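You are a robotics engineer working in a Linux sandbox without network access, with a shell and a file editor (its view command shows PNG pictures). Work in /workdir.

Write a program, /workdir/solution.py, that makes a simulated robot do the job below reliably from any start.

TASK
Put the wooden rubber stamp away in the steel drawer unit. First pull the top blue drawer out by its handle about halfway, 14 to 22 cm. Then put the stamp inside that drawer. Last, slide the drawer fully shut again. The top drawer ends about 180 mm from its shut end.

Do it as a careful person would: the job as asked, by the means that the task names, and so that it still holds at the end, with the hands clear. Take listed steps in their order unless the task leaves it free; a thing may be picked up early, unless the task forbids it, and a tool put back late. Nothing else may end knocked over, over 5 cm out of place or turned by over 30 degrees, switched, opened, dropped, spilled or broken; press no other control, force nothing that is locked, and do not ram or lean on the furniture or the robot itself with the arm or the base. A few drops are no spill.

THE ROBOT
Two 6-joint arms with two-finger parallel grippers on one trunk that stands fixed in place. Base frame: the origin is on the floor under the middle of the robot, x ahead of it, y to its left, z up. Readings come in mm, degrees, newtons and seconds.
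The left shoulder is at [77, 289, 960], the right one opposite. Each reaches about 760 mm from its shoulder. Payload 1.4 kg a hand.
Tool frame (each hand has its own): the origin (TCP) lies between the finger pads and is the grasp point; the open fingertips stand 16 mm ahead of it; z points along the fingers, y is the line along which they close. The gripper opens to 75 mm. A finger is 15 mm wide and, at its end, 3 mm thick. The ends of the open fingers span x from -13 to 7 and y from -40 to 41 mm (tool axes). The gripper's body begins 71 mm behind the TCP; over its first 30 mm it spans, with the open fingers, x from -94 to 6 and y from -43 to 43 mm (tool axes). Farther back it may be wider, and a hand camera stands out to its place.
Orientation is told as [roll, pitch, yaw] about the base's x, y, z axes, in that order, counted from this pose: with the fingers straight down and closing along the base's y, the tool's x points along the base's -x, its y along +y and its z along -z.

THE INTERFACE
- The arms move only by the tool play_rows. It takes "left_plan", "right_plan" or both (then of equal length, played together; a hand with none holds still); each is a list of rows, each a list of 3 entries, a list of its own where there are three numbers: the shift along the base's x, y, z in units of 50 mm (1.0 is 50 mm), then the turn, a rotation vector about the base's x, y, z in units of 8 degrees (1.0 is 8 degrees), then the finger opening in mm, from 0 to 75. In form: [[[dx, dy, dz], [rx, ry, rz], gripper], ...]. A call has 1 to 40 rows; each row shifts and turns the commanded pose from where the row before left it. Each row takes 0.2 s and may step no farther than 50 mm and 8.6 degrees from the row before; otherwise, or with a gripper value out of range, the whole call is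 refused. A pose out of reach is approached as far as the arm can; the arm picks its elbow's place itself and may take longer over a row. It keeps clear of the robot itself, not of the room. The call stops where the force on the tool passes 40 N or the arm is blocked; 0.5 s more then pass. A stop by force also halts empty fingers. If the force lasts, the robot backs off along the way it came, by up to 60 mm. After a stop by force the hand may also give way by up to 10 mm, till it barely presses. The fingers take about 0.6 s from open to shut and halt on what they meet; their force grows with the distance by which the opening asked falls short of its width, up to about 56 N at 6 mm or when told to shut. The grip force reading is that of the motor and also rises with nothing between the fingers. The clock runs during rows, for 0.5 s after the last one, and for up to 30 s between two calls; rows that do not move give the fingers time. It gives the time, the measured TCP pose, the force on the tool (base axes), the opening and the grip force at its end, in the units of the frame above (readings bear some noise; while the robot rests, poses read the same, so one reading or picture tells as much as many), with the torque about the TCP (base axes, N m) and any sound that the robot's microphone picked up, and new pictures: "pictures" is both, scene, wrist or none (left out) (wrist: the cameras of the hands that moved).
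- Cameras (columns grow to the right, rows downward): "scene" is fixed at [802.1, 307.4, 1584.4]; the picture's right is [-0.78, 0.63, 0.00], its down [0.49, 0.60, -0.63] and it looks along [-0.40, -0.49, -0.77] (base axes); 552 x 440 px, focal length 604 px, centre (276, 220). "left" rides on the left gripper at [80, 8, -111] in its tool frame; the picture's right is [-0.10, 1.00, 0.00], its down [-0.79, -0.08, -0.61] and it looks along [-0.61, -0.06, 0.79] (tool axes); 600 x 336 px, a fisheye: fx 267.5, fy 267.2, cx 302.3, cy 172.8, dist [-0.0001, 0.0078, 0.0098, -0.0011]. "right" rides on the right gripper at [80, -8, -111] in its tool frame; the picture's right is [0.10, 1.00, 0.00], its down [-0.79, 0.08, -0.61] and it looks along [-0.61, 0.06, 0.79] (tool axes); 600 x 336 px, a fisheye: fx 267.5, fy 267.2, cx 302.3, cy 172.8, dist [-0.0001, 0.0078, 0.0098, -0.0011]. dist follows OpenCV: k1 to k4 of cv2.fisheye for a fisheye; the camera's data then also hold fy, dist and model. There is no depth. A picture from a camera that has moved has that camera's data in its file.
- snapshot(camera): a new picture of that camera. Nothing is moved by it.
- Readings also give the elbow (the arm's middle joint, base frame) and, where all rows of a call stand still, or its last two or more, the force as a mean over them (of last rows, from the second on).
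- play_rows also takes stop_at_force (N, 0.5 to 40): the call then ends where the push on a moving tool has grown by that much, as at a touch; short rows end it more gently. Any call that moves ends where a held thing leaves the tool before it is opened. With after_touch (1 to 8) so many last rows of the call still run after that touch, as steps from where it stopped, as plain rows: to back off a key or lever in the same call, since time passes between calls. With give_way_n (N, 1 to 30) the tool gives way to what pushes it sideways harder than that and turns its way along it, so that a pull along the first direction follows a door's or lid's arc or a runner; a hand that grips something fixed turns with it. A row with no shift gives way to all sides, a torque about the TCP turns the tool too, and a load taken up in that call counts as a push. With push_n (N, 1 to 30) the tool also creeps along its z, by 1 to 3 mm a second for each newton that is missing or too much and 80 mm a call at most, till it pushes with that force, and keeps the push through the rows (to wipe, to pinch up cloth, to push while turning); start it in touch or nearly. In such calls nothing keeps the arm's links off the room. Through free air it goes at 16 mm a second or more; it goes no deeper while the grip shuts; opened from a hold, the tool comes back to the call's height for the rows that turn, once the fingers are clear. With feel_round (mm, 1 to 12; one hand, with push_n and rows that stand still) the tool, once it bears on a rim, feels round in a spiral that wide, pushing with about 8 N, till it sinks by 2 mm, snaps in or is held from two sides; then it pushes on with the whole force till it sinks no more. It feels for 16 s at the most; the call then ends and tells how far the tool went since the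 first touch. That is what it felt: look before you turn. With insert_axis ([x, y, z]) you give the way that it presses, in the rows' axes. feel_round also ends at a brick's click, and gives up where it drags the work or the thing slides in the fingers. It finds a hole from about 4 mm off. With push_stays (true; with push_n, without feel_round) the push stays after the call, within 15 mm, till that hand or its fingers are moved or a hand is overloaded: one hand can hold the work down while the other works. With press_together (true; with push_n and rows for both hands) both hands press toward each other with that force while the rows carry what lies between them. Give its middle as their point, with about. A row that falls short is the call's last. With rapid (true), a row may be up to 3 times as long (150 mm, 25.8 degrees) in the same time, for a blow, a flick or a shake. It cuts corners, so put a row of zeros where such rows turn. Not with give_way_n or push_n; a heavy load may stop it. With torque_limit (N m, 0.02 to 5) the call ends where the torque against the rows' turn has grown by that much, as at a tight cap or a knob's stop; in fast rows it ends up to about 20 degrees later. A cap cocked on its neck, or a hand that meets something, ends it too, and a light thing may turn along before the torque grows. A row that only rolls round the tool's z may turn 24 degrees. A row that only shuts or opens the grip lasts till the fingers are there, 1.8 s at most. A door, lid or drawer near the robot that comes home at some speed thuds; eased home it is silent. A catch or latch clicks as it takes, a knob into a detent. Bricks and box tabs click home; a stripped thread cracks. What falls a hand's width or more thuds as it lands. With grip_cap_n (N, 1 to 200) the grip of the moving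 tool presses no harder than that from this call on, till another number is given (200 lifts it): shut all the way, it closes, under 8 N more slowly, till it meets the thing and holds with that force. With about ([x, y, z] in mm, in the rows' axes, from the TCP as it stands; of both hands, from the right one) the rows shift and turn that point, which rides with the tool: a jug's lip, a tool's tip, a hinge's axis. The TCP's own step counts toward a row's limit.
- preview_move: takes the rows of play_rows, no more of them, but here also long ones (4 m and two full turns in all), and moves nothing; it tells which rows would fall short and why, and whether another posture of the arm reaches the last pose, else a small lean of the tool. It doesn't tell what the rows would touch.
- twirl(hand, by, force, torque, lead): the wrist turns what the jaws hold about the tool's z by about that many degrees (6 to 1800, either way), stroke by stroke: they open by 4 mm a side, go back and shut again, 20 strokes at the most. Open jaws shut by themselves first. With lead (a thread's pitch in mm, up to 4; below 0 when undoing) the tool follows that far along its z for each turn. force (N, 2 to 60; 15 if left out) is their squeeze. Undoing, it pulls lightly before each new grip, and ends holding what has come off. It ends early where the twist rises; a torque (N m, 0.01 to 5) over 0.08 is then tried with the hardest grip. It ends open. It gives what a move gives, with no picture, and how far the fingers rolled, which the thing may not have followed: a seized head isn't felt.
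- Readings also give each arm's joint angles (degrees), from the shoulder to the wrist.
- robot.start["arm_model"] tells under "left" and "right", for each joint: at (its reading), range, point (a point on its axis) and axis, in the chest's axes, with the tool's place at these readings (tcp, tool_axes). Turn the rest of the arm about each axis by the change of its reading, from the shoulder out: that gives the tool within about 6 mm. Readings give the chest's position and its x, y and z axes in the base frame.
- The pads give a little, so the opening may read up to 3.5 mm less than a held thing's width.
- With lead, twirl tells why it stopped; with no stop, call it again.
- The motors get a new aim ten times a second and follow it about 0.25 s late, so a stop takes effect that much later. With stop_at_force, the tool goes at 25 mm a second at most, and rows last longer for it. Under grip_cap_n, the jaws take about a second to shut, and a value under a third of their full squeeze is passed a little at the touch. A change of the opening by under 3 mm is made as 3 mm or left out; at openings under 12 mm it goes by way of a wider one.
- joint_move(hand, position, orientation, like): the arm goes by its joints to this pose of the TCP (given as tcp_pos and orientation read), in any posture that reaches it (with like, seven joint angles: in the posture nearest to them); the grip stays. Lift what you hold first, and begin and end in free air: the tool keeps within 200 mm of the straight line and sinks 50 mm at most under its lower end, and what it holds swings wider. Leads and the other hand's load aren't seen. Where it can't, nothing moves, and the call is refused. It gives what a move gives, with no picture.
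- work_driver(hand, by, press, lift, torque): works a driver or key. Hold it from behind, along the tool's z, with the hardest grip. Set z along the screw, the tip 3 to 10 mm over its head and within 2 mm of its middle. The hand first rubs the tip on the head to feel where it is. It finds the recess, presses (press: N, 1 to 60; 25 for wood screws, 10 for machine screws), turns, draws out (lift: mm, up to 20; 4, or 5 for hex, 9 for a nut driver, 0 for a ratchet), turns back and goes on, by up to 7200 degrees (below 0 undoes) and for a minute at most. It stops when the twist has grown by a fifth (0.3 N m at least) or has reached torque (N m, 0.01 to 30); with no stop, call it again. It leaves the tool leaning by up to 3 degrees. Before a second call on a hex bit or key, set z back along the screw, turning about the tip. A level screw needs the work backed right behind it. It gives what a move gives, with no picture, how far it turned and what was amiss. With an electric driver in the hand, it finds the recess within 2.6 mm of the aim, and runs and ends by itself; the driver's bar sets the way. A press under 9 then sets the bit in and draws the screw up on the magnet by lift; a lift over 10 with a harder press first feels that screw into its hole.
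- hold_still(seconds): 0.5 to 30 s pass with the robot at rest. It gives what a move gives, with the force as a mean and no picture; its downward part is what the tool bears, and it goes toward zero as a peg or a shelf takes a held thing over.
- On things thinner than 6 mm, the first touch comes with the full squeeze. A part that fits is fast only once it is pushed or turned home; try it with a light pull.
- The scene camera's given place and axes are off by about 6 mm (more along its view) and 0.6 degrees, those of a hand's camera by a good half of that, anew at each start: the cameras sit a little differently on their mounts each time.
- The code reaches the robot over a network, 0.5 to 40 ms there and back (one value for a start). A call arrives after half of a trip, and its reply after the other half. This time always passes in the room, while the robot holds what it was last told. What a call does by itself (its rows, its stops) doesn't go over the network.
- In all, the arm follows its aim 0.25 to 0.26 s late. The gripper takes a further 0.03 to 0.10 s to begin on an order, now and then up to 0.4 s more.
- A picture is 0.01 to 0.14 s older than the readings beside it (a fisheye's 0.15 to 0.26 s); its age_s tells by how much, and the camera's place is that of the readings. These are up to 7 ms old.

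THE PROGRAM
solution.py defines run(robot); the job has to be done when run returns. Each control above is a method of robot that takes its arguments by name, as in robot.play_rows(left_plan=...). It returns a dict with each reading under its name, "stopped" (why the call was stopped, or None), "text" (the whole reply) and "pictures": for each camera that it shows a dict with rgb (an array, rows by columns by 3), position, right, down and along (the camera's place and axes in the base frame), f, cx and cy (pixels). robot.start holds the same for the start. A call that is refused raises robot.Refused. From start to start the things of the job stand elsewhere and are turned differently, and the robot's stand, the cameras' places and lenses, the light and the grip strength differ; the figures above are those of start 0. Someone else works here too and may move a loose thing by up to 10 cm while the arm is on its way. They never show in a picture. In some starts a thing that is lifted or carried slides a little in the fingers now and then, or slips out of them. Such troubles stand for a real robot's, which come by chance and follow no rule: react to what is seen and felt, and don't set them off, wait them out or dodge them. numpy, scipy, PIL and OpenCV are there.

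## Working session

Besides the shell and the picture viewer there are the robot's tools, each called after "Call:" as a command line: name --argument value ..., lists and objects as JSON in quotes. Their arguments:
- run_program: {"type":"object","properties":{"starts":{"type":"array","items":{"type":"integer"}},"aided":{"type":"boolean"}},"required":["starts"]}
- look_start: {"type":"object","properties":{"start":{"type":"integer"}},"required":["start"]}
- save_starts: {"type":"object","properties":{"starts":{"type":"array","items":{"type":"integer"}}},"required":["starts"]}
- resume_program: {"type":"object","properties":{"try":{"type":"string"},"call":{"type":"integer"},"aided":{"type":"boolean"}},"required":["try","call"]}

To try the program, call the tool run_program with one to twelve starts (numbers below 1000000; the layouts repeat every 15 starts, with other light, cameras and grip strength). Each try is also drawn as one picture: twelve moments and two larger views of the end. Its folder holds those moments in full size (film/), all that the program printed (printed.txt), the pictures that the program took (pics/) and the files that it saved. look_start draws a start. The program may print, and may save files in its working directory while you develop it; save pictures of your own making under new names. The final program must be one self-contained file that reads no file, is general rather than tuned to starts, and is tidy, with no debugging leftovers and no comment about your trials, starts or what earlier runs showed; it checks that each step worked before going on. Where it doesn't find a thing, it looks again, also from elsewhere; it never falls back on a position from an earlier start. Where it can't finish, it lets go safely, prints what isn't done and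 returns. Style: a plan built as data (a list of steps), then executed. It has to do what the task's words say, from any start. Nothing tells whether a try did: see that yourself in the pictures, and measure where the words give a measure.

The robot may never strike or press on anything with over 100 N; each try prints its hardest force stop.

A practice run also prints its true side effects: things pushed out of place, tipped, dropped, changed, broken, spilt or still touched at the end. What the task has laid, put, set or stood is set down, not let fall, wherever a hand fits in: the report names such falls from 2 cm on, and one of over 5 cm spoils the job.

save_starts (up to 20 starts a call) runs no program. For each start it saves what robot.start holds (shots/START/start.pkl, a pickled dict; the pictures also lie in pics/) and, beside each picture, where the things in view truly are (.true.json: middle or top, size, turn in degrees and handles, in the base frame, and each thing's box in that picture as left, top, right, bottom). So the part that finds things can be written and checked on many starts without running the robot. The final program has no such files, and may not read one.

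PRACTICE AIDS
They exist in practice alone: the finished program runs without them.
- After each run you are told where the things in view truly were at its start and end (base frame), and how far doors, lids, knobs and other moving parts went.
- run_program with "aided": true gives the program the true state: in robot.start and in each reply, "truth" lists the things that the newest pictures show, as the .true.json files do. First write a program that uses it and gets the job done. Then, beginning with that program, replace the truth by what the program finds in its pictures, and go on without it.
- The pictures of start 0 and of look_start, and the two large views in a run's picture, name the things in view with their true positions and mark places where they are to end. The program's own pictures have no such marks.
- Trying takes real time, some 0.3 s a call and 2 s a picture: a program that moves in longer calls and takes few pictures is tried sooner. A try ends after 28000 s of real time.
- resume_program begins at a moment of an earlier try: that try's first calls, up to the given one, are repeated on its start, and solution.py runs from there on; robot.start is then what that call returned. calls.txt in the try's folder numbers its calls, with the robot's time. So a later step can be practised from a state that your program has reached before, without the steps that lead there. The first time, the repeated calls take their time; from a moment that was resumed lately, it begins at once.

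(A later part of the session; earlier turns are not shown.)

Call:
run_program --starts '[0,1,2,3,4,5,6,7,9,11,12,14]' --aided true

```text
start 0: the program ran to its end; ended at 175 s after 86 calls; force stops 0; side effects: none; picture: runs/027_start0/film.png
truly, at the start (base frame, mm): top drawer middle [528.0, -203.0, 593.0], slid to 0.0 (shut 0.0, open 360.0); rubber stamp middle [583.0, -106.0, 784.0], turned -62.0 degrees
truly, at the end (base frame, mm): top drawer middle [528.0, -203.0, 593.0], slid to -0.0 (shut 0.0, open 360.0); rubber stamp middle [417.0, -275.0, 584.0], turned -123.0 degrees; red reject tray middle [678.0, -411.0, 780.0], turned -135.0 degrees
truly, parts that move: top drawer slides from 0 (shut) to 360 (open) mm: 0 at the start, 0 to 181.1 on the way, -0 at the end; middle drawer slides from 0 (shut) to 360 (open) mm: 0 at the start, 0 to 0 on the way, 0 at the end; spray bottle trigger turns from 0 (shut) to 20 (open) degrees: -0 at the start, -0 to -0 on the way, -0 at the end; kitchen scale tare button slides from 0 (shut) to 2 (open) mm: -0 at the start, -0 to -0 on the way, -0 at the end
fault: moved
The stamp is in the top drawer, and the drawer is shut.

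start 1: the program ran to its end; ended at 175 s after 96 calls; force stops 0; side effects: none; picture: runs/027_start1/film.png
truly, at the start (base frame, mm): top drawer middle [617.0, 30.0, 593.0], slid to 0.0 (shut 0.0, open 360.0); rubber stamp middle [584.0, -84.0, 784.0], turned 114.0 degrees; spray bottle trigger middle [737.0, 205.0, 970.0], turned to -0.0 degrees (shut 0.0, open 20.0); spray bottle middle [774.0, 205.0, 880.0], turned 0.0 degrees; red reject tray middle [764.0, 30.0, 780.0], turned -90.0 degrees
truly, at the end (base frame, mm): top drawer middle [617.0, 30.0, 593.0], slid to -0.0 (shut 0.0, open 360.0); rubber stamp middle [569.0, -96.0, 584.0], turned 173.0 degrees
truly, parts that move: top drawer slides from 0 (shut) to 360 (open) mm: 0 at the start, 0 to 179.8 on the way, -0 at the end; spray bottle trigger turns from 0 (shut) to 20 (open) degrees: -0 at the start, -0 to -0 on the way, -0 at the end; middle drawer slides from 0 (shut) to 360 (open) mm: 0 at the start, 0 to 0 on the way, 0 at the end
fault: moved
The stamp is in the top drawer, and the drawer is shut.

start 2: the program ran to its end; ended at 158 s after 83 calls; force stops 0; side effects: none; picture: runs/027_start2/film.png
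truly, at the start (base frame, mm): top drawer middle [556.0, 104.0, 593.0], slid to 0.0 (shut 0.0, open 360.0); rubber stamp middle [621.0, 198.0, 784.0], turned -60.0 degrees; spray bottle trigger middle [623.0, 418.0, 970.0], turned to -0.0 degrees (shut 0.0, open 20.0); kitchen scale tare button middle [416.0, 480.0, 769.0], slid to -0.0 (shut 0.0, open 2.0); spray bottle middle [649.0, 444.0, 880.0], turned 45.0 degrees
truly, at the end (base frame, mm): top drawer middle [556.0, 104.0, 593.0], slid to -0.0 (shut 0.0, open 360.0); spray bottle trigger middle [623.0, 418.0, 970.0], turned to -0.0 degrees (shut 0.0, open 20.0); kitchen scale middle [438.0, 580.0, 759.0], turned -45.0 degrees; ink pad middle [321.0, 711.0, 758.0], turned -45.0 degrees; spray bottle middle [649.0, 444.0, 880.0], turned 45.0 degrees; belt stop button middle [568.0, 724.0, 813.0], slid to -0.0 (shut 0.0, open 4.0); belt start button middle [528.0, 763.0, 813.0], slid to -0.0 (shut 0.0, open 4.0)
truly, parts that move: top drawer slides from 0 (shut) to 360 (open) mm: 0 at the start, 0 to 181.6 on the way, -0 at the end; spray bottle trigger turns from 0 (shut) to 20 (open) degrees: -0 at the start, -0 to -0 on the way, -0 at the end; kitchen scale tare button slides from 0 (shut) to 2 (open) mm: -0 at the start, -0 to -0 on the way, -0 at the end; belt stop button slides from 0 (shut) to 4 (open) mm: -0 at the start, -0 to -0 on the way, -0 at the end; belt start button slides from 0 (shut) to 4 (open) mm: -0 at the start, -0 to -0 on the way, -0 at the end; belt speed dial turns from 0 (shut) to 180 (open) degrees: 0 at the start, 0 to 0 on the way, 0 at the end; middle drawer slides from 0 (shut) to 360 (open) mm: 0 at the start, 0 to 0 on the way, 0 at the end
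fault: moved
The stamp is in the top drawer, and the drawer is shut.

start 3: the program ran to its end; ended at 190 s after 109 calls; force stops 0; side effects: none; picture: runs/027_start3/film.png
truly, at the start (base frame, mm): top drawer middle [528.0, -203.0, 593.0], slid to 0.0 (shut 0.0, open 360.0); rubber stamp middle [456.0, -364.0, 784.0], turned 73.0 degrees; red reject tray middle [612.0, -477.0, 780.0], turned -135.0 degrees; spray bottle trigger middle [717.0, -334.0, 970.0], turned to -0.0 degrees (shut 0.0, open 20.0)
truly, at the end (base frame, mm): top drawer middle [528.0, -203.0, 593.0], slid to -0.0 (shut 0.0, open 360.0); rubber stamp middle [409.0, -263.0, 584.0], turned 161.0 degrees; red reject tray middle [612.0, -477.0, 780.0], turned -135.0 degrees; spray bottle trigger middle [717.0, -334.0, 970.0], turned to -0.0 degrees (shut 0.0, open 20.0)
truly, parts that move: top drawer slides from 0 (shut) to 360 (open) mm: 0 at the start, 0 to 181.3 on the way, -0 at the end; spray bottle trigger turns from 0 (shut) to 20 (open) degrees: -0 at the start, -0 to -0 on the way, -0 at the end; middle drawer slides from 0 (shut) to 360 (open) mm: 0 at the start, 0 to 0 on the way, 0 at the end
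fault: slip_lift
put the stamp in the drawer: the stamp slipped from the fingers
The stamp is in the top drawer, and the drawer is shut.

start 4: the program ran to its end; ended at 167 s after 102 calls; force stops 0; side effects: none; picture: runs/027_start4/film.png
truly, at the start (base frame, mm): top drawer middle [280.0, -417.0, 593.0], slid to 0.0 (shut 0.0, open 360.0); rubber stamp middle [316.0, -353.0, 784.0], turned -91.0 degrees; spray bottle trigger middle [372.0, -643.0, 970.0], turned to -0.0 degrees (shut 0.0, open 20.0); red reject tray middle [197.0, -670.0, 780.0], turned -180.0 degrees; spray bottle middle [372.0, -679.0, 880.0], turned -90.0 degrees
truly, at the end (base frame, mm): top drawer middle [280.0, -417.0, 593.0], slid to -0.0 (shut 0.0, open 360.0); rubber stamp middle [326.0, -376.0, 595.0], turned -63.0 degrees; spray bottle trigger middle [372.0, -643.0, 970.0], turned to -0.0 degrees (shut 0.0, open 20.0); spray bottle middle [372.0, -679.0, 880.0], turned -90.0 degrees; red reject tray middle [197.0, -670.0, 780.0], turned -180.0 degrees; kitchen scale tare button middle [645.0, -584.0, 769.0], slid to -0.0 (shut 0.0, open 2.0)
truly, parts that move: top drawer slides from 0 (shut) to 360 (open) mm: 0 at the start, 0 to 181.2 on the way, -0 at the end; spray bottle trigger turns from 0 (shut) to 20 (open) degrees: -0 at the start, -0 to -0 on the way, -0 at the end; kitchen scale tare button slides from 0 (shut) to 2 (open) mm: -0 at the start, -0 to -0 on the way, -0 at the end; middle drawer slides from 0 (shut) to 360 (open) mm: 0 at the start, 0 to 0 on the way, 0 at the end
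fault: slip_lift
put the stamp in the drawer: the stamp slipped from the fingers
The stamp is in the top drawer, and the drawer is shut.

start 5: the program ran to its end; ended at 167 s after 90 calls; force stops 0; side effects: none; picture: runs/027_start5/film.png
truly, at the start (base frame, mm): top drawer middle [528.0, -61.0, 593.0], slid to 0.0 (shut 0.0, open 360.0); rubber stamp middle [501.0, -57.0, 784.0], turned 165.0 degrees; red reject tray middle [684.0, -217.0, 780.0], turned -135.0 degrees
truly, at the end (base frame, mm): top drawer middle [528.0, -61.0, 593.0], slid to -0.0 (shut 0.0, open 360.0)
truly, parts that move: top drawer slides from 0 (shut) to 360 (open) mm: 0 at the start, 0 to 181.1 on the way, -0 at the end; middle drawer slides from 0 (shut) to 360 (open) mm: 0 at the start, 0 to 0 on the way, 0 at the end; spray bottle trigger turns from 0 (shut) to 20 (open) degrees: -0 at the start, -0 to -0 on the way, -0 at the end; kitchen scale tare button slides from 0 (shut) to 2 (open) mm: -0 at the start, -0 to -0 on the way, -0 at the end
fault: moved
The stamp is in the top drawer, and the drawer is shut.

start 6: the program ran to its end; ended at 211 s after 143 calls; force stops 0; side effects: rubber stamp was let fall 4 cm into its place; picture: runs/027_start6/film.png
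truly, at the start (base frame, mm): top drawer middle [567.0, 80.0, 593.0], slid to 0.0 (shut 0.0, open 360.0); rubber stamp middle [491.0, -40.0, 784.0], turned 155.0 degrees; spray bottle trigger middle [693.0, 255.0, 970.0], turned to -0.0 degrees (shut 0.0, open 20.0); spray bottle middle [729.0, 255.0, 880.0], turned 0.0 degrees; red reject tray middle [720.0, 80.0, 780.0], turned -90.0 degrees
truly, at the end (base frame, mm): top drawer middle [406.0, 80.0, 593.0], slid to 160.9 (shut 0.0, open 360.0); rubber stamp middle [463.0, -88.0, 761.0], turned 137.0 degrees; top drawer top [479.0, 80.0, 545.0], turned -90.0 degrees; spray bottle trigger middle [693.0, 255.0, 970.0], turned to -0.0 degrees (shut 0.0, open 20.0)
truly, parts that move: top drawer slides from 0 (shut) to 360 (open) mm: 0 at the start, 0 to 160.9 on the way, 160.9 at the end; spray bottle trigger turns from 0 (shut) to 20 (open) degrees: -0 at the start, -0 to -0 on the way, -0 at the end; middle drawer slides from 0 (shut) to 360 (open) mm: 0 at the start, 0 to 0 on the way, 0 at the end
fault: slip_lift
put the stamp in the drawer: the stamp slipped from the fingers
put the stamp in the drawer: the right hand didn't get there (it fell short)
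put the stamp in the drawer: the right hand didn't get there (it fell short)
put the stamp in the drawer: the right hand didn't get there (it fell short)
put the stamp in the drawer: the right hand didn't get there (it fell short)
put the stamp in the drawer: the right hand didn't get there (it fell short)
Not done: put the stamp in the drawer; slide the drawer shut.

start 7: the program ran to its end; ended at 142 s after 78 calls; force stops 0; side effects: none; picture: runs/027_start7/film.png
truly, at the start (base frame, mm): top drawer middle [563.0, -167.0, 593.0], slid to 0.0 (shut 0.0, open 360.0); rubber stamp middle [485.0, -170.0, 784.0], turned 28.0 degrees
truly, at the end (base frame, mm): top drawer middle [563.0, -167.0, 593.0], slid to -0.0 (shut 0.0, open 360.0); rubber stamp middle [454.0, -219.0, 584.0], turned 49.0 degrees
truly, parts that move: top drawer slides from 0 (shut) to 360 (open) mm: 0 at the start, 0 to 179.9 on the way, -0 at the end; middle drawer slides from 0 (shut) to 360 (open) mm: 0 at the start, 0 to 0 on the way, 0 at the end; spray bottle trigger turns from 0 (shut) to 20 (open) degrees: -0 at the start, -0 to -0 on the way, -0 at the end
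fault: slip_carry
The stamp is in the top drawer, and the drawer is shut.

start 9: the program ran to its end; ended at 224 s after 124 calls; force stops 0; side effects: none; picture: runs/027_start9/film.png
truly, at the start (base frame, mm): top drawer middle [563.0, -97.0, 593.0], slid to 0.0 (shut 0.0, open 360.0); rubber stamp middle [586.0, -229.0, 784.0], turned 77.0 degrees
truly, at the end (base frame, mm): top drawer middle [563.0, -97.0, 593.0], slid to -0.0 (shut 0.0, open 360.0); rubber stamp middle [443.0, -148.0, 584.0], turned 158.0 degrees; red reject tray middle [654.0, -364.0, 780.0], turned -135.0 degrees
truly, parts that move: top drawer slides from 0 (shut) to 360 (open) mm: 0 at the start, 0 to 182.1 on the way, -0 at the end; middle drawer slides from 0 (shut) to 360 (open) mm: 0 at the start, 0 to 0 on the way, 0 at the end; spray bottle trigger turns from 0 (shut) to 20 (open) degrees: -0 at the start, -0 to -0 on the way, -0 at the end; kitchen scale tare button slides from 0 (shut) to 2 (open) mm: -0 at the start, -0 to -0 on the way, -0 at the end
fault: slip_lift
put the stamp in the drawer: the stamp slipped from the fingers
put the stamp in the drawer: neither hand can take the stamp to the drawer
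The stamp is in the top drawer, and the drawer is shut.

start 11: the program ran to its end; ended at 178 s after 103 calls; force stops 0; side effects: none; picture: runs/027_start11/film.png
truly, at the start (base frame, mm): top drawer middle [280.0, -467.0, 593.0], slid to 0.0 (shut 0.0, open 360.0); rubber stamp middle [282.0, -448.0, 784.0], turned -4.0 degrees; spray bottle trigger middle [455.0, -612.0, 970.0], turned to -0.0 degrees (shut 0.0, open 20.0); red reject tray middle [280.0, -638.0, 780.0], turned -180.0 degrees; spray bottle middle [455.0, -648.0, 880.0], turned -90.0 degrees
truly, at the end (base frame, mm): top drawer middle [280.0, -467.0, 593.0], slid to -0.0 (shut 0.0, open 360.0); rubber stamp middle [348.0, -406.0, 596.0], turned 43.0 degrees; spray bottle trigger middle [455.0, -612.0, 970.0], turned to -0.0 degrees (shut 0.0, open 20.0); spray bottle middle [455.0, -648.0, 880.0], turned -90.0 degrees; red reject tray middle [280.0, -638.0, 780.0], turned -180.0 degrees
truly, parts that move: top drawer slides from 0 (shut) to 360 (open) mm: 0 at the start, 0 to 185.2 on the way, -0 at the end; spray bottle trigger turns from 0 (shut) to 20 (open) degrees: -0 at the start, -0 to -0 on the way, -0 at the end; middle drawer slides from 0 (shut) to 360 (open) mm: 0 at the start, 0 to 0 on the way, 0 at the end
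fault: slip_carry
put the stamp in the drawer: the stamp slipped from the fingers
The stamp is in the top drawer, and the drawer is shut.

start 12: the program ran to its end; ended at 190 s after 104 calls; force stops 0; side effects: none; picture: runs/027_start12/film.png
truly, at the start (base frame, mm): top drawer middle [493.0, -167.0, 593.0], slid to 0.0 (shut 0.0, open 360.0); rubber stamp middle [349.0, -171.0, 784.0], turned -17.0 degrees; red reject tray middle [607.0, -412.0, 780.0], turned -135.0 degrees; spray bottle trigger middle [711.0, -269.0, 970.0], turned to -0.0 degrees (shut 0.0, open 20.0)
truly, at the end (base frame, mm): top drawer middle [493.0, -167.0, 593.0], slid to -0.0 (shut 0.0, open 360.0); rubber stamp middle [383.0, -240.0, 584.0], turned 13.0 degrees; red reject tray middle [607.0, -412.0, 780.0], turned -135.0 degrees; spray bottle trigger middle [711.0, -269.0, 970.0], turned to -0.0 degrees (shut 0.0, open 20.0)
truly, parts that move: top drawer slides from 0 (shut) to 360 (open) mm: 0 at the start, 0 to 182.3 on the way, -0 at the end; spray bottle trigger turns from 0 (shut) to 20 (open) degrees: -0 at the start, -0 to -0 on the way, -0 at the end; middle drawer slides from 0 (shut) to 360 (open) mm: 0 at the start, 0 to 0 on the way, 0 at the end
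fault: moved
The stamp is in the top drawer, and the drawer is shut.

start 14: the program ran to its end; ended at 155 s after 91 calls; force stops 0; side effects: none; picture: runs/027_start14/film.png
truly, at the start (base frame, mm): top drawer middle [563.0, -167.0, 593.0], slid to 0.0 (shut 0.0, open 360.0); rubber stamp middle [634.0, -151.0, 784.0], turned 86.0 degrees
truly, at the end (base frame, mm): top drawer middle [563.0, -167.0, 593.0], slid to -0.0 (shut 0.0, open 360.0); rubber stamp middle [468.0, -197.0, 584.0], turned 113.0 degrees
truly, parts that move: top drawer slides from 0 (shut) to 360 (open) mm: 0 at the start, 0 to 180.2 on the way, -0 at the end; middle drawer slides from 0 (shut) to 360 (open) mm: 0 at the start, 0 to 0 on the way, 0 at the end; spray bottle trigger turns from 0 (shut) to 20 (open) degrees: -0 at the start, -0 to -0 on the way, -0 at the end
fault: moved
The stamp is in the top drawer, and the drawer is shut.
```

```bash
cd /workdir && awk '/FAULT/{p=1} p' runs/027_start6/trace.txt | cut -c1-330 | head -90
```

```text
  FAULT slip_lift
46 r t83.6 at [-105.8  123.4  830.5] lag [ 2.5  0.5 -9.6] 0.9d F [-3.9 -3.9 -1.5] w 0.0 op 160.9  
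  LOOK 47 True n77 s0.72 m0.00 op 164.5 true 160.9 shift [8.5 5.7 9.1] twist [ 1.6 -1.2 -1.9] 1.0s
PRINT put the stamp in the drawer: the stamp slipped from the fingers
48 r t85.4 at [-104.1  122.9  829.6] lag [ 1.2 -0.5 -0.3] 0.1d F [-7.4 -5.9  0.1] w 0.0 op 160.9  
49 r t86.9 at [-106.5  121.5  865. ] lag [-2.4 -1.4  5. ] 0.9d F [-4.  -3.5  1.2] w 0.0 op 160.9  
50 r t87.7 at [-106.1  121.1  864.7] lag [-2.  -1.8  4.7] 0.8d F [-0.  -0.4  1.1] w 0.0 op 160.9  
  LOOK 51 True n85 s0.76 m0.00 op 164.5 true 160.9 shift [ 8.2  6.6 10.4] twist [ 1.6 -1.2 -2. ] 0.5s
  STAMP right (array([-76.8, 159.8, 759.5]), 'on its side', False, 0.68, 0.26) true [-65. 166. 761.] 0.7s
  plan_view ['right', (array([ 39.5,   0. , 840. ]), 'z', [0.0, 0.0, -1.0], 'x', [1.0, -0.0, 0.0])] 0.0s
  route 0.0s
52 r t91.5 at [ 37.7   3.4 834.3] lag [-1.8  3.4 -5.7] 0.7d F [-0.6  0.4 -1.1] w 0.0 op 160.9  
53 r t92.2 at [ 37.7   3.3 834.4] lag [-1.8  3.3 -5.6] 0.6d F [-4.  -3.7 -1.5] w 0.0 op 160.9  
  LOOK 54 True n149 s0.91 m0.93 op 161.4 true 160.9 shift [-0.   7.4  9.4] twist [ 3.1 -0.3 -2.2] 1.1s
  STAMP scene (array([-74.6, 156.6, 761.2]), 'on its side', False, 0.84, 1.0) true [-65. 166. 761.] 0.5s
  plan_pick ['right', ('z', [-0.06, 0.21, -0.98], 'x', [0.37, 0.91, 0.17])] 0.8s
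  route 0.0s
56 r t97.8 at [-42.2 165.9 831.7] lag [ 2.5 -1.9 -6.3] 0.8d F [-8.2 -7.4 -1.1] w 0.0 op 160.9  
57 r t99.1 at [-43.5 167.4 831.4] lag [ 1.2 -0.4 -6.6] 0.7d F [-4.8 -5.2 -0.5] w 66.5 op 160.9  
58 r t99.9 at [-43.5 167.4 831.4] lag [ 1.2 -0.4 -6.6] 0.7d F [-5.  -4.1 -0.8] w 66.5 op 160.9  
  LOOK 59 True n70 s0.64 m0.84 op 161.4 true 160.9 shift [ 3.5  7.  10.7] twist [ 1.2 -0.4 -2. ] 0.9s
  STAMP right (array([-73.1, 158.1, 761.2]), 'on its side', False, 0.91, 0.97) true [-65. 166. 761.] 0.5s
60 r t103.1 at [-44.2 176.  799.6] lag [-0.3 -3.4  6.2] 1.0d F [-0.  -0.3  0.5] w 66.5 op 160.9  
61 r t103.8 at [-44.2 176.  799.5] lag [-0.3 -3.4  6.1] 1.0d F [-0.1  0.   1. ] w 66.5 op 160.9  
  LOOK 62 True n75 s0.66 m0.88 op 161.4 true 160.9 shift [ 3.1  6.3 11.9] twist [ 1.  -0.4 -2. ] 0.6s
  STAMP right (array([-73.2, 157.2, 760.5]), 'on its side', False, 0.91, 0.97) true [-65. 166. 761.] 0.6s
63 r t106.6 at [-49.4 181.5 778. ] lag [-3.4 -6.2 20.1] 1.5d F [-0.7 -2.1  5.6] w 66.5 op 160.9  
64 r t107.3 at [-49.8 182.8 776.8] lag [-7.4 -8.  28. ] 2.7d F [-1.1 -4.8  9.1] w 66.5 op 160.9  
PRINT put the stamp in the drawer: the right hand didn't get there (it fell short)
65 r t108.9 at [-49.7 182.9 778.6] lag [0.1 0.1 1.8] 0.5d F [1.  1.2 0.5] w 66.5 op 160.9  
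66 r t111.0 at [-47.6 184.6 850.5] lag [ 2.1  1.7 -9.5] 1.1d F [ 0.3 -0.4 -2.1] w 66.5 op 160.9  
67 r t111.8 at [-47.6 184.5 850.5] lag [ 2.1  1.6 -9.5] 1.1d F [-0.8  0.1 -2.8] w 66.5 op 160.9  
  LOOK 68 True n65 s0.69 m0.72 op 161.4 true 160.9 shift [-0.4  2.6  6.5] twist [ 1.  -2.  -2.5] 0.4s
  STAMP right (array([-77. , 156.4, 757.3]), 'on its side', False, 0.88, 0.99) true [-68. 169. 761.] 0.5s
  plan_view ['right', (array([ 55.3,  98.5, 840. ]), 'z', [0.0, 0.0, -1.0], 'x', [0.17, 0.98, 0.0])] 0.0s
  route 0.0s
69 r t114.7 at [ 54.9 100.6 835. ] lag [-0.4  2.1 -5. ] 1.0d F [-4.6 -4.  -0.3] w 66.5 op 160.9  
70 r t115.4 at [ 55.  100.7 835. ] lag [-0.3  2.2 -5. ] 1.1d F [-2.9 -3.2 -1.1] w 66.5 op 160.9  
  LOOK 71 True n54 s0.67 m0.49 op 160.9 true 160.9 shift [9.4 2.9 9.3] twist [ 1.7  4.6 -1.9] 0.8s
  STAMP scene (array([-77.8, 159.1, 761. ]), 'on its side', False, 0.85, 1.0) true [-68. 169. 761.] 0.4s
  plan_pick ['right', ('z', [-0.06, 0.21, -0.98], 'x', [0.37, 0.91, 0.17])] 0.7s
  route 0.0s
73 r t119.4 at [-48.  167.2 840.8] lag [-0.  -3.1  3. ] 0.8d F [1.3 0.6 0.3] w 66.5 op 160.9  
74 r t120.1 at [-48.  167.2 840.7] lag [-0.  -3.1  2.9] 0.8d F [ 5.6  3.7 -0.1] w 66.5 op 160.9  
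  LOOK 75 True n87 s0.80 m0.81 op 160.9 true 160.9 shift [1.  5.7 5.9] twist [ 1.5 -1.6 -2. ] 0.8s
  STAMP right (array([-75.2, 161.7, 758.3]), 'on its side', False, 0.89, 0.97) true [-68. 169. 761.] 0.5s
76 r t123.0 at [-48.3 181.3 793.5] lag [ 0.9  1.9 -7.3] 1.1d F [-5.6 -3.8 -1.7] w 66.5 op 160.9  
77 r t123.7 at [-48.1 181.3 793.4] lag [ 1.1  1.9 -7.4] 1.2d F [-5.3 -3.6 -2.2] w 66.5 op 160.9  
  LOOK 78 True n76 s0.66 m0.84 op 160.9 true 160.9 shift [ 2.2 10.  10.5] twist [ 1.3 -0.5 -2. ] 0.6s
  STAMP right (array([-76.9, 161.6, 760.2]), 'on its side', False, 0.92, 0.97) true [-68. 169. 761.] 0.6s
79 r t126.7 at [-52.3 185.8 775.4] lag [-1.4 -3.7 19.3] 1.3d F [7.8 3.6 7.2] w 66.5 op 160.9  
80 r t127.7 at [-52.7 186.7 774.8] lag [-4.1 -6.5 25.2] 1.9d F [4.6 1.  9.5] w 66.5 op 160.9  
PRINT put the stamp in the drawer: the right hand didn't get there (it fell short)
81 r t129.2 at [-53.9 185.  778.2] lag [-1.2 -1.7  3.4] 0.6d F [-3.3 -3.  -0.5] w 66.5 op 160.9  
82 r t131.4 at [-52.2 186.3 851. ] lag [ 1.7  1.3 -9. ] 1.4d F [-3.  -2.5 -2.3] w 66.5 op 160.9  
83 r t132.1 at [-52.3 186.3 850.9] lag [ 1.6  1.3 -9.1] 1.4d F [-0.8 -1.5 -1.7] w 66.5 op 160.9  
  LOOK 84 True n67 s0.69 m0.83 op 160.9 true 160.9 shift [2.7 9.6 9.7] twist [ 0.9 -0.2 -2. ] 0.7s
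  STAMP right (array([-79.4, 161.9, 758.4]), 'on its side', False, 0.89, 0.99) true [-71. 169. 761.] 0.6s
  plan_view ['right', (array([ 55.1,  98.5, 840. ]), 'z', [0.0, 0.0, -1.0], 'x', [0.17, 0.98, 0.0])] 0.0s
  route 0.0s
85 r t135.4 at [ 53.6  99.8 835.2] lag [-1.4  1.3 -4.8] 0.9d F [-4.2 -3.3 -0.1] w 66.5 op 160.9  
86 r t136.1 at [ 54.6  99.5 835.2] lag [-0.4  1.  -4.8] 1.0d F [-3.9 -2.9 -1.2] w 66.5 op 160.9  
  LOOK 87 True n47 s0.61 m0.46 op 162.5 true 160.9 shift [ 8.6  9.4 13.1] twist [ 0.9  4.1 -1.7] 0.9s
  STAMP scene (array([-80.7, 159.4, 760.7]), 'on its side', False, 0.85, 1.0) true [-71. 169. 761.] 0.5s
  plan_pick ['right', ('z', [-0.07, 0.21, -0.98], 'x', [0.35, 0.92, 0.17])] 0.7s
  route 0.0s
89 r t140.3 at [-50.5 167.4 842.3] lag [ 0.4 -3.5  4.7] 1.0d F [ 4.3  2.5 -0.3] w 66.5 op 160.9  
90 r t141.1 at [-50.5 167.5 842.3] lag [ 0.4 -3.4  4.7] 1.0d F [3.  3.  0.4] w 66.5 op 160.9  
  LOOK 91 True n95 s0.80 m0.78 op 162.5 true 160.9 shift [0.6 5.9 7.1] twist [ 1.5 -1.9 -2. ] 1.0s
  STAMP right (array([-78.4, 161.8, 757.6]), 'on its side', False, 0.89, 0.97) true [-71. 169. 761.] 0.5s
92 r t144.2 at [-50.9 181.3 796.8] lag [ 2.7 -1.6 -5. ] 1.0d F [-4.5 -3.9 -0.9] w 66.5 op 160.9  
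93 r t145.0 at [-50.9 181.3 796.9] lag [ 2.7 -1.6 -4.9] 1.0d F [-4.1 -2.2 -0.6] w 66.5 op 160.9  
  LOOK 94 True n82 s0.68 m0.86 op 162.5 true 160.9 shift [ 3.3  8.2 11.5] twist [ 1.1 -0.6 -1.8] 0.5s
  STAMP right (array([-79.4, 162.4, 760.9]), 'on its side', False, 0.92, 0.97) true [-71. 169. 761.] 0.5s
95 r t147.8 at [-56.4 186.3 776.5] lag [ 1.2 -0.9 18.1] 0.8d F [7.3 2.9 6.7] w 66.7 op 160.9  
96 r t148.6 at [-56.4 186.4 776.1] lag [-3.6 -5.6 24.5] 1.7d F [-1.3 -3.8  9.2] w 66.7 op 160.9  
PRINT put the stamp in the drawer: the right hand didn't get there (it fell short)
97 r t150.1 at [-55.7 186.  777.9] lag [ 0.7 -0.4  1.8] 0.2d F [1.  1.6 1.9] w 66.5 op 160.9  
98 r t152.2 at [-55.  186.8 852. ] lag [ 0.7  0.8 -8. ] 0.9d F [ 2.1  1.8 -1.3] w 66.5 op 160.9  
99 r t153.0 at [-55.2 187.2 852.2] lag [ 0.5  1.2 -7.8] 0.9d F [ 1.4  0.6 -1.8] w 66.5 op 160.9  
  LOOK 100 True n76 s0.73 m0.79 op 162.5 true 160.9 shift [0.3 8.4 5.6] twist [ 1.2 -1.8 -1.8] 0.4s
  STAMP right (array([-81.4, 161.8, 757.3]), 'on its side', False, 0.87, 1.0) true [-74. 169. 761.] 0.5s
  plan_view ['right', (array([ 21.1,  98.5, 840. ]), 'z', [0.0, 0.0, -1.0], 'x', [-0.17, 0.98, 0.0])] 0.0s
  route 0.0s
101 r t155.9 at [ 20.2 101.3 836. ] lag [-0.9  2.8 -4. ] 1.0d F [-5.7 -6.9 -1.3] w 66.5 op 160.9  
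102 r t156.7 at [ 20.2 101.4 835.8] lag [-0.9  2.9 -4.2] 1.0d F [-3.8 -4.9 -0.8] w 66.5 op 160.9  
  LOOK 103 True n37 s0.60 m0.74 op 164.5 true 160.9 shift [ 0.7 14.1  8.5] twist [ 2.  -0.7 -1.9] 0.9s
  STAMP scene (array([-83.2, 158.8, 760.7]), 'on its side', False, 0.85, 1.0) true [-74. 169. 761.] 0.4s
  plan_pick ['right', ('z', [-0.5, -0.13, -0.86], 'x', [0.75, 0.43, -0.5])] 0.7s
  route 0.0s
```

View /workdir/runs/027_start6/film.png

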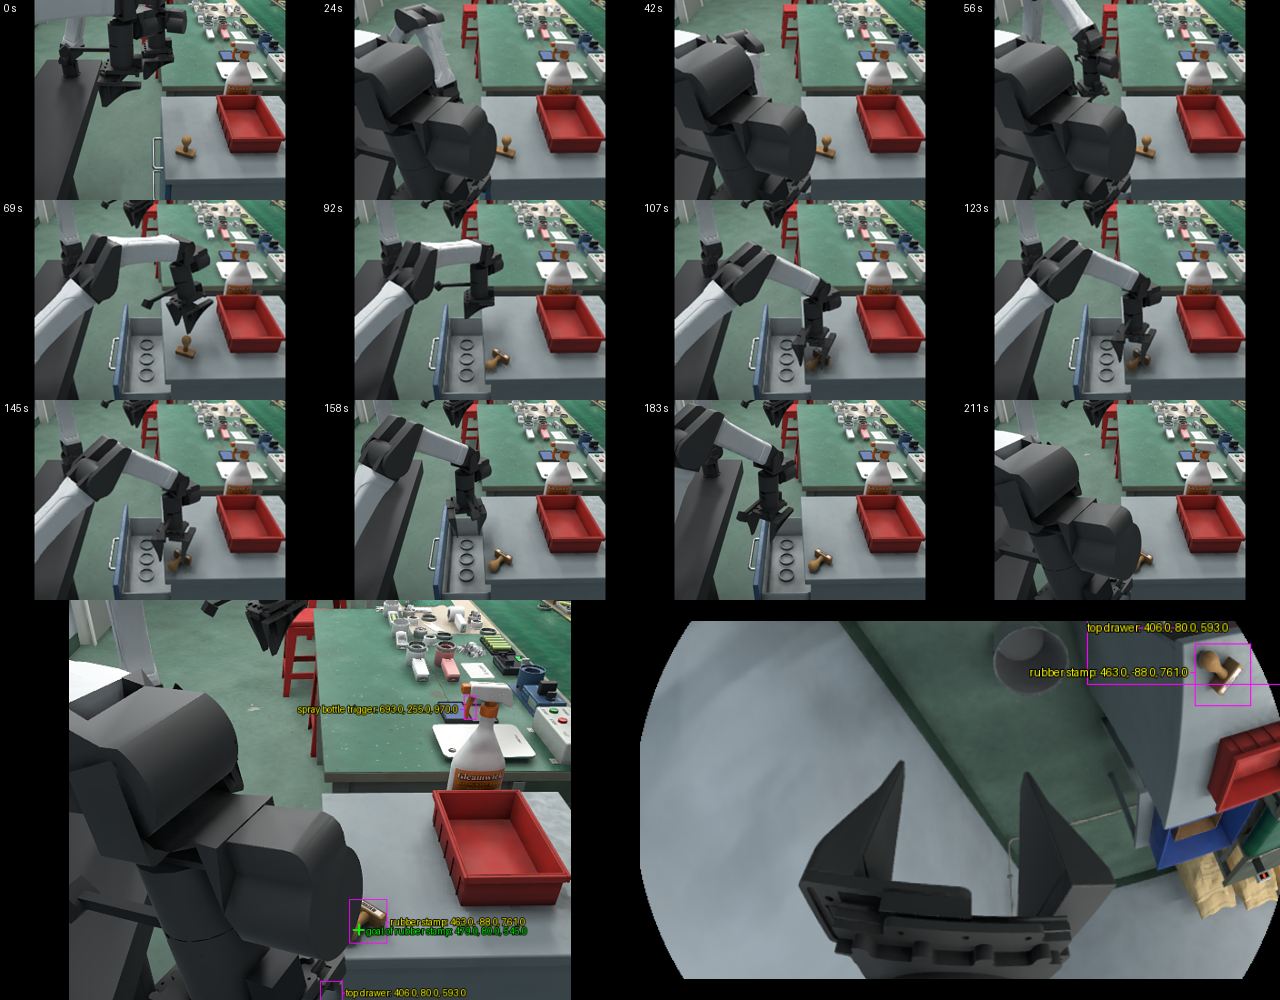

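```bash
cd /workdir && for s in 9 7 11; do echo "== $s"; awk '/FAULT/{p=1} /plan_push/{p=0} p' runs/027_start$s/trace.txt | grep -v -E "route|LOOK" | cut -c1-200 | head -64; done
```

```text
== 9
  FAULT slip_lift
40 r t74.0 at [-287.1   80.9  845.4] lag [-3.2  0.2  2.4] 0.9d F [-2.1 -2.1  0.8] w 0.0 op 182.1  
PRINT put the stamp in the drawer: the stamp slipped from the fingers
42 r t75.5 at [-289.1   82.1  844.3] lag [-1.   0.6 -0.5] 0.1d F [2.2 2.5 0.2] w 0.0 op 182.1  
43 r t76.4 at [-287.2   83.5  852.9] lag [ 1.9  1.3 -7.1] 0.8d F [ 4.9  7.8 -1.8] w 0.0 op 182.1  
44 r t77.1 at [-288.2   83.8  853.2] lag [ 0.9  1.6 -6.8] 0.7d F [ 2.5  1.5 -2.2] w 0.0 op 182.1  
  STAMP right (array([-289. ,   75.1,  781.2]), 'standing', False, 0.93, 0.65) true [-294.9   71.4  784. ] 0.5s
  plan_view ['right', (array([ 47.5,   0. , 840. ]), 'z', [0.0, 0.0, -1.0], 'x', [-1.0, 0.0, 0.0])] 0.0s
46 r t83.3 at [ 46.    1.  845.6] lag [-1.5  1.   5.6] 0.5d F [-0.5  6.7 -0.7] w 0.0 op 182.1  
47 r t84.0 at [ 46.2   0.9 845.6] lag [-1.3  0.9  5.6] 0.5d F [-1.2  7.3 -0.8] w 0.0 op 182.1  
  STAMP scene (array([-298. ,   72.4,  784.2]), 'standing', False, 0.91, 1.0) true [-294.9   71.4  784. ] 0.5s
  plan_pick ['right', ('z', [-0.34, 0.0, -0.94], 'x', [0.94, -0.0, -0.34])] 0.1s
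50 r t93.7 at [-270.    68.9  875. ] lag [ 1.3 -3.5  3. ] 0.7d F [3.6 4.3 0.3] w 0.0 op 182.1  
51 r t95.4 at [-269.1   68.3  875.4] lag [ 2.1 -4.1  3.4] 0.8d F [-1.6 -3.7  0.1] w 66.3 op 182.1  
52 r t96.1 at [-269.1   68.3  875.4] lag [ 2.1 -4.1  3.4] 0.8d F [-1.6 -3.   0.4] w 66.3 op 182.1  
  STAMP right (array([-319.5,   69.1,  784. ]), 'standing', False, 0.95, 1.0) true [-294.9   71.4  784. ] 0.3s
PRINT put the stamp in the drawer: neither hand can take the stamp to the drawer
54 r t98.2 at [-273.3   68.2  874.2] lag [-0.3  0.   1. ] 0.1d F [1.1 2.  0. ] w 66.3 op 182.1  
55 r t98.9 at [-273.2   68.1  874.2] lag [-0.1 -0.1  1. ] 0.1d F [1.4 1.9 1.2] w 66.3 op 182.1  
  STAMP right (array([-319.1,   69. ,  785.1]), 'standing', False, 0.95, 1.0) true [-294.9   71.4  784. ] 0.2s
  plan_view ['right', (array([ 48.9,   0. , 840. ]), 'z', [0.0, 0.0, -1.0], 'x', [1.0, -0.0, 0.0])] 0.0s
57 r t104.8 at [ 46.   -2.7 846.3] lag [-3.  -2.7  6.3] 0.9d F [-0.5 -3.7  1.9] w 66.3 op 182.1  
58 r t105.6 at [ 46.   -2.6 846.1] lag [-3.  -2.6  6.1] 0.9d F [-0.1  1.   0.8] w 66.3 op 182.1  
  STAMP scene (array([-298.1,   72.3,  784.2]), 'standing', False, 0.91, 1.0) true [-294.9   71.4  784. ] 0.5s
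  plan_pick ['right', ('z', [-0.5, 0.0, -0.87], 'x', [0.87, -0.0, -0.5])] 0.1s
61 r t113.1 at [-257.1   70.4  860.9] lag [ 3.4 -1.9 -5.4] 0.8d F [ -5.4 -11.7   0. ] w 66.3 op 182.1  
62 r t113.8 at [-257.    70.6  860.5] lag [ 3.6 -1.7 -5.8] 0.8d F [-1.5 -5.  -0.5] w 66.3 op 182.1  
  STAMP right (array([-312. ,   72.9,  784.2]), 'standing', False, 0.95, 1.0) true [-294.9   71.4  784. ] 0.3s
64 r t116.6 at [-293.5   77.1  827.4] lag [ 1.6 -1.5  6.4] 0.2d F [2.8 2.7 0.6] w 66.3 op 182.1  
65 r t117.8 at [-297.7   69.8  835.8] lag [ 2.   1.  -4.8] 1.0d F [ 3.9  5.  -0.2] w 66.3 op 182.1  
66 r t118.5 at [-295.8   72.   831.8] lag [ 1.2 -0.8 -5.5] 0.8d F [-3.2 -7.1 -0.4] w 66.3 op 182.1  
67 r t119.2 at [-295.7   72.1  831.7] lag [ 1.3 -0.8 -5.6] 0.8d F [-2.6 -5.4 -0.4] w 66.3 op 182.1  
  STAMP right (array([-307.9,   69.8,  783.3]), 'standing', False, 0.95, 1.0) true [-294.9   71.4  784. ] 0.3s
69 r t121.5 at [-308.6   67.2  799.6] lag [ 3.7 -1.1  3.9] 0.7d F [4.9 6.8 0.6] w 66.3 op 182.1  
70 r t122.2 at [-309.2   66.5  799.8] lag [ 3.1 -1.8  4.1] 0.6d F [4.4 6.3 0.8] w 66.3 op 182.1  
  FOLLOW [-308.7   71.3  783.1] ov 0.94 in tool [-2.7 -4.8 -5.7] tilt 0.0 true [-294.9   71.4  784. ] 0.0s
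72 r t123.3 at [-310.4   69.3  796.8] lag [ 2.3 -1.5 -7.1] 0.9d F [-5.4 -9.8 -1.7] w 66.3 op 182.1  
73 r t124.1 at [-309.7   70.3  799.4] lag [ 2.2 -1.8 -8.8] 1.0d F [-4.  -6.8 -1.5] w 66.3 op 182.1  
74 r t125.4 at [-309.9   71.   798.7] lag [ 2.  -1.1 -9.5] 1.0d F [-4.  -6.6  0.2] w 27.9 op 182.1  
75 r t126.9 at [-310.6   69.4  835.2] lag [  4.4   1.7 -13.1] 1.5d F [-4.6 -6.3 -2. ] w 29.2 op 182.1  
76 r t127.6 at [-310.6   69.5  835.1] lag [  4.4   1.8 -13.2] 1.5d F [-4.  -5.5 -0.8] w 27.9 op 182.1  
  FOLLOW [-309.8   66.   818. ] ov 0.95 in tool [-3.3  3.1 -5.8] tilt 0.5 true [-295.6   66.5  820. ] 0.0s
  plan_set_down [(array([ 41.2, 120. , 600.3]), 'z', [-0.0, -0.5, -0.86], 'x', [0.01, 0.86, -0.5]), 1.37, 1.4] 0.1s
  plan_carry 30 0.0s
78 r t133.7 at [ 39.6 123.3 824.4] lag [-1.6  3.3 -4.9] 1.0d F [ 0.3  3.1 -1.6] w 27.9 op 182.1  
79 r t134.4 at [ 39.7 123.3 824.6] lag [-1.4  3.3 -4.7] 0.9d F [-0.2 -2.  -1.4] w 27.9 op 182.1  
  FOLLOW [ 31.6 125.  807.1] ov 0.88 in tool [-3.4  2.4 -5.8] tilt 1.9 true [ 33.9 131.5 811. ] 0.0s
81 r t137.8 at [ 41.  123.3 748.4] lag [-1.8 -1.1  2.4] 0.6d F [-0.7 -1.8  2.5] w 27.9 op 182.1  
82 r t138.5 at [ 41.2 123.2 748.5] lag [-1.5 -1.2  2.5] 0.6d F [-0.  -0.8  1.5] w 27.9 op 182.1  
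  FOLLOW [ 43.4 123.6 733.3] ov 0.88 in tool [-3.9  2.4 -5.2] tilt 1.0 true [ 44.5 129.4 736. ] 0.0s
84 r t141.4 at [ 42.  121.9 680.5] lag [-0.9  3.9  1. ] 0.8d F [-0.5  3.   4.5] w 27.9 op 182.1  
85 r t142.2 at [ 42.5 121.9 680.5] lag [-0.3  3.9  1. ] 0.8d F [-1.3  2.3  2.5] w 27.9 op 182.1  
  FOLLOW [ 39.2 121.1 663.7] ov 0.84 in tool [-4.1  2.1 -4.4] tilt 1.0 true [ 47.4 128.  666. ] 0.0s
87 r t144.6 at [ 40.6 120.2 625.7] lag [-0.7  3.6  1.6] 0.5d F [-0.2  1.9  3.4] w 27.9 op 182.1  
88 r t145.4 at [ 40.9 120.1 616.6] lag [-0.5  3.5  0.9] 0.6d F [-1.   2.8  5.6] w 27.9 op 182.1  
89 r t146.5 at [ 41.6 119.  612.2] lag [0.3 2.5 0.5] 0.6d F [-1.6  0.9  2.4] w 27.9 op 182.1  
90 r t147.6 at [ 41.6 118.5 609.1] lag [0.3 1.9 1.4] 0.5d F [-1.   1.3  2.2] w 27.9 op 182.1  
91 r t148.7 at [ 41.4 118.8 604.8] lag [0.1 2.3 1.1] 0.6d F [-2.   1.3  3.5] w 27.9 op 182.1  
92 r t149.8 at [ 41.6 117.9 602.2] lag [0.3 1.4 2.5] 0.4d F [-1.7  0.6  1.9] w 27.9 op 182.1  
93 r t151.0 at [ 41.6 119.4 598.9] lag [0.2 2.8 3.2] 0.6d F [0.2 2.7 5.8] w 27.9 op 182.1  
94 r t152.1 at [ 40.9 115.6 599.1] lag [-0.4 -0.9  7.4] 0.2d F [-0.2  3.   4.7] w 27.9 op 182.1  
95 r t152.8 at [ 40.5 115.2 599.6] lag [-0.4 -0.4  0.5] 0.1d F [ 1.2 -1.6 -2.2] w 27.9 op 182.1  
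96 r t153.9 at [ 40.8 116.6 599.4] lag [-0.1  0.9  0.3] 0.1d F [ 0.6 -2.  -1.8] w 49.6 op 182.1  
97 r t157.5 at [ 41.3 120.1 798.4] lag [ 0.4  3.5 -6.4] 0.7d F [-0.1 -0.4 -5.3] w 49.6 op 182.1  
== 7
  FAULT slip_carry
43 r t71.0 at [-52.   91.5 825.1] lag [-1.8  2.7 -4.8] 0.9d F [-0.3  2.5 -0.9] w 27.9 op 179.9  
45 r t75.4 at [ 42.3 124.1 826.4] lag [-1.   2.1 -4.1] 0.8d F [-1.1 -5.9 -0.6] w 29.6 op 179.9  
46 r t76.2 at [ 42.3 124.2 826.3] lag [-1.   2.2 -4.2] 0.8d F [-0.6 -3.8  0.5] w 29.6 op 179.9  
  FOLLOW [ 37.5 126.9 789.7] ov 0.92 in tool [ 8.  -5.1  5.6] tilt 7.9 true [ 36.8 123.  785. ] 0.0s
48 r t79.3 at [ 44.5 122.9 751.2] lag [-0.9 -1.8  3.8] 0.8d F [-1.  -1.1  1.8] w 29.6 op 179.9  
49 r t80.0 at [ 44.5 123.3 750.7] lag [-1.  -1.5  3.3] 0.7d F [-0.6 -0.3  1.5] w 29.6 op 179.9  
  FOLLOW [ 38.2 124.  720.1] ov 0.93 in tool [ 7.6 -5.1  6.3] tilt 8.5 true [ 40.3 119.5 715. ] 0.0s
51 r t83.1 at [ 44.2 125.2 679.3] lag [1.3 2.2 1.3] 0.5d F [-0.1  2.4  2.8] w 29.6 op 179.9  
52 r t83.8 at [ 44.2 125.2 679.3] lag [1.3 2.2 1.3] 0.5d F [-0.8  2.5  1.3] w 29.6 op 179.9  
  FOLLOW [ 39.9 125.4 647.5] ov 0.91 in tool [ 7.3 -5.1  6.9] tilt 8.0 true [ 41.7 120.9 641. ] 0.0s
54 r t86.4 at [ 42.8 119.4 627. ] lag [ 0.3 -0.6  1.8] 0.1d F [-0.2  0.5  2.3] w 29.6 op 179.9  
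55 r t87.5 at [ 42.9 120.1 623.7] lag [0.4 0.2 2.5] 0.1d F [-0.3  1.4  3.3] w 29.6 op 179.9  
56 r t88.6 at [ 42.7 119.9 623.4] lag [ 0.2 -0.1  6.2] 0.1d F [-0.6  3.9  7.2] w 29.6 op 179.9  
57 r t89.3 at [ 42.4 119.9 623.8] lag [-0.3  0.   0.4] 0.1d F [-0.3  0.6  1.3] w 29.6 op 179.9  
58 r t90.5 at [ 42.2 119.9 623.7] lag [-0.5  0.1  0.3] 0.1d F [0.7 0.6 1.7] w 49.6 op 179.9  
59 r t93.8 at [ 42.3 124.2 797.9] lag [ 0.1  4.3 -7. ] 0.9d F [ 0.   0.1 -2.5] w 49.6 op 179.9  
60 r t94.5 at [ 42.4 124.2 797.9] lag [ 0.2  4.2 -7. ] 0.9d F [ 0.7  0.3 -2.7] w 49.6 op 179.9  
  STAMP right (array([ 40.7, 116.8, 583.7]), 'standing', True, 0.91, 1.0) true [ 40.3 113.8 584. ] 0.3s
== 11
  FAULT slip_carry
37 r t66.3 at [-82.3 -19.7 831.1] lag [-2.4  0.5 -1.6] 0.3d F [-1.4  0.   0. ] w 29.6 op 185.2  
39 r t71.1 at [ 41.6 -42.2 832.8] lag [-2.1  0.6 -0.1] 0.3d F [-2.2  3.4  0. ] w 0.0 op 185.2  
40 r t71.8 at [ 41.6 -42.2 832.8] lag [-2.1  0.6 -0.1] 0.3d F [-1.9  3.   0.2] w 0.0 op 185.2  
PRINT put the stamp in the drawer: the stamp slipped from the fingers
42 r t73.8 at [ 44.5 -43.6 841.4] lag [-0.9  0.   0.3] 0.1d F [ 0.2  0.5 -0.1] w 0.0 op 185.2  
43 r t74.5 at [ 44.5 -43.6 841.4] lag [-0.9  0.   0.3] 0.1d F [-0.5  0.3 -0.5] w 0.0 op 185.2  
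  STAMP right (array([-82.2, -27.1, 781.9]), 'standing', False, 0.94, 0.97) true [-81. -16. 784.] 0.5s
  plan_view ['right', (array([ 51.5,   0. , 840. ]), 'z', [0.0, 0.0, -1.0], 'x', [-1.0, 0.0, 0.0])] 0.0s
45 r t78.7 at [ 51.8  -1.4 839.2] lag [ 0.3 -1.4 -0.8] 0.5d F [ 0.9 -1.9 -0.6] w 0.0 op 185.2  
46 r t79.5 at [ 51.8  -1.4 839.2] lag [ 0.3 -1.4 -0.8] 0.5d F [ 0.7 -2.5 -1.8] w 0.0 op 185.2  
  STAMP scene (array([-82.9, -15.9, 783.8]), 'standing', False, 0.91, 1.0) true [-81. -16. 784.] 0.6s
  plan_pick ['right', ('z', [0.12, -0.07, -0.99], 'x', [0.5, 0.87, 0.0])] 1.3s
49 r t86.9 at [-89.4  -7.6 876.4] lag [0.4 0.8 0.3] 0.5d F [ 1.2  0.9 -1.3] w 0.0 op 185.2  
50 r t88.2 at [-89.8  -8.  876.3] lag [0.  0.4 0.2] 0.3d F [ 0.8  1.6 -0.7] w 66.4 op 185.2  
51 r t89.0 at [-89.8  -8.  876.3] lag [0.  0.4 0.2] 0.3d F [ 0.3  1.2 -0.5] w 66.4 op 185.2  
  STAMP right (array([-78.2, -26.6, 778.9]), 'standing', False, 0.91, 1.0) true [-81. -16. 784.] 0.4s
53 r t91.6 at [-82.  -22.4 834.1] lag [-3.5 -0.9  2.4] 1.0d F [-0.8 -0.2  1. ] w 66.4 op 185.2  
54 r t92.3 at [-81.9 -22.3 834.1] lag [-3.4 -0.8  2.4] 0.9d F [-1.2  0.7  1.2] w 66.4 op 185.2  
  STAMP right (array([-77.9, -24.7, 778.6]), 'standing', False, 0.88, 1.0) true [-81. -16. 784.] 0.5s
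56 r t94.7 at [-77.2 -21.2 795.6] lag [-1.2 -1.5  1.8] 0.5d F [-2.4 -0.5 -0.5] w 66.4 op 185.2  
57 r t95.5 at [-77.2 -21.1 795.6] lag [-1.2 -1.4  1.8] 0.5d F [-1.1 -0.1  0.3] w 66.4 op 185.2  
  FOLLOW [-77.6 -28.8 770.5] ov 0.90 in tool [-3.5  0.3 -2.7] tilt 4.3 true [-81. -16. 784.] 0.0s
59 r t97.3 at [-76.9 -21.9 792. ] lag [-1.5 -1.2  2. ] 0.4d F [0.  0.9 0.4] w 29.6 op 185.2  
60 r t99.1 at [-76.9 -21.4 833.8] lag [-0.6  1.8 -3.6] 0.8d F [-0.1 -1.3 -1.9] w 29.6 op 185.2  
61 r t99.8 at [-76.8 -21.4 833.8] lag [-0.5  1.8 -3.6] 0.8d F [-0.6 -0.6 -2. ] w 29.6 op 185.2  
  FOLLOW [-79.6 -27.4 815.6] ov 0.96 in tool [-3.6 -0.1 -2. ] tilt 4.1 true [-81. -14. 826.] 0.0s
  plan_set_down [(array([ 61.4, -73.2, 607.4]), 'z', [0.15, 0.0, -0.99], 'x', [0.01, 1.0, 0.01]), 0.88, 1.4] 0.1s
  plan_carry 30 0.0s
63 r t103.4 at [ 57.8 -72.5 835.9] lag [-3.5  0.8 -0.5] 0.6d F [-1.9  6.2  0. ] w 29.6 op 185.2  
64 r t104.1 at [ 57.9 -72.6 835.9] lag [-3.4  0.7 -0.5] 0.6d F [-0.9  4.  -0.2] w 29.6 op 185.2  
  FOLLOW [ 60.3 -81.8 820.1] ov 0.96 in tool [-3.8 -0.1 -1.7] tilt 4.8 true [ 62. -67. 824.] 0.0s
66 r t107.9 at [ 61.  -71.9 756.8] lag [-2.9 -3.3  2.3] 0.9d F [-0.  -0.4  2.2] w 29.6 op 185.2  
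67 r t108.6 at [ 61.2 -71.8 756.9] lag [-2.7 -3.2  2.4] 0.9d F [-0.6  0.   1.7] w 29.6 op 185.2  
  FOLLOW [ 64.7 -79.  737.4] ov 0.96 in tool [-4.  -0.  -1.4] tilt 4.9 true [ 66. -65. 738.] 0.0s
69 r t111.7 at [ 60.4 -68.7 686.3] lag [-1.   0.3  1.4] 0.7d F [0.5 2.1 1. ] w 29.6 op 185.2  
70 r t112.4 at [ 60.4 -68.7 686.3] lag [-1.   0.3  1.4] 0.7d F [0.1 2.1 2.2] w 29.6 op 185.2  
  FOLLOW [ 65.  -75.3 665.8] ov 0.96 in tool [-3.8 -0.1 -1.7] tilt 4.6 true [ 65. -61. 664.] 0.0s
72 r t115.0 at [ 61.5 -73.9 633. ] lag [-0.6 -0.4  2.3] 0.4d F [-0.2  1.9  3.5] w 29.6 op 185.2  
73 r t115.7 at [ 61.2 -73.9 623.2] lag [-0.9 -0.4  1.7] 0.4d F [1.1 0.9 2.9] w 29.6 op 185.2  
74 r t116.8 at [ 61.3 -74.6 619.9] lag [-0.8 -1.1  2.4] 0.4d F [-0.2  1.9  3. ] w 29.6 op 185.2  
75 r t118.0 at [ 61.4 -75.1 619.7] lag [-0.7 -1.6  6.2] 0.4d F [-0.5  3.   7.6] w 29.6 op 185.2  
76 r t119.1 at [ 61.7 -76.1 619.7] lag [-0.4 -2.6 10.2] 0.4d F [-0.5  4.  10.1] w 29.6 op 185.2  
77 r t120.0 at [ 61.3 -75.9 620.4] lag [-0.4  0.2  0.7] 0.2d F [-0.1  0.8  1.1] w 29.6 op 185.2  
78 r t121.1 at [ 61.4 -75.9 620.4] lag [-0.3  0.2  0.7] 0.2d F [-0.2  1.1  0.9] w 49.6 op 185.2  
79 r t124.5 at [ 61.1 -73.2 800. ] lag [-0.3  2.6 -5. ] 0.8d F [ 1.4 -1.8 -2.5] w 49.6 op 185.2  
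80 r t125.2 at [ 61.2 -73.2 800.4] lag [-0.2  2.7 -4.6] 0.8d F [ 0.  0. -1.] w 49.6 op 185.2  
  STAMP right (array([ 68.9, -79.7, 585.8]), 'standing', True, 0.88, 1.0) true [ 66. -68. 596.] 0.2s
```

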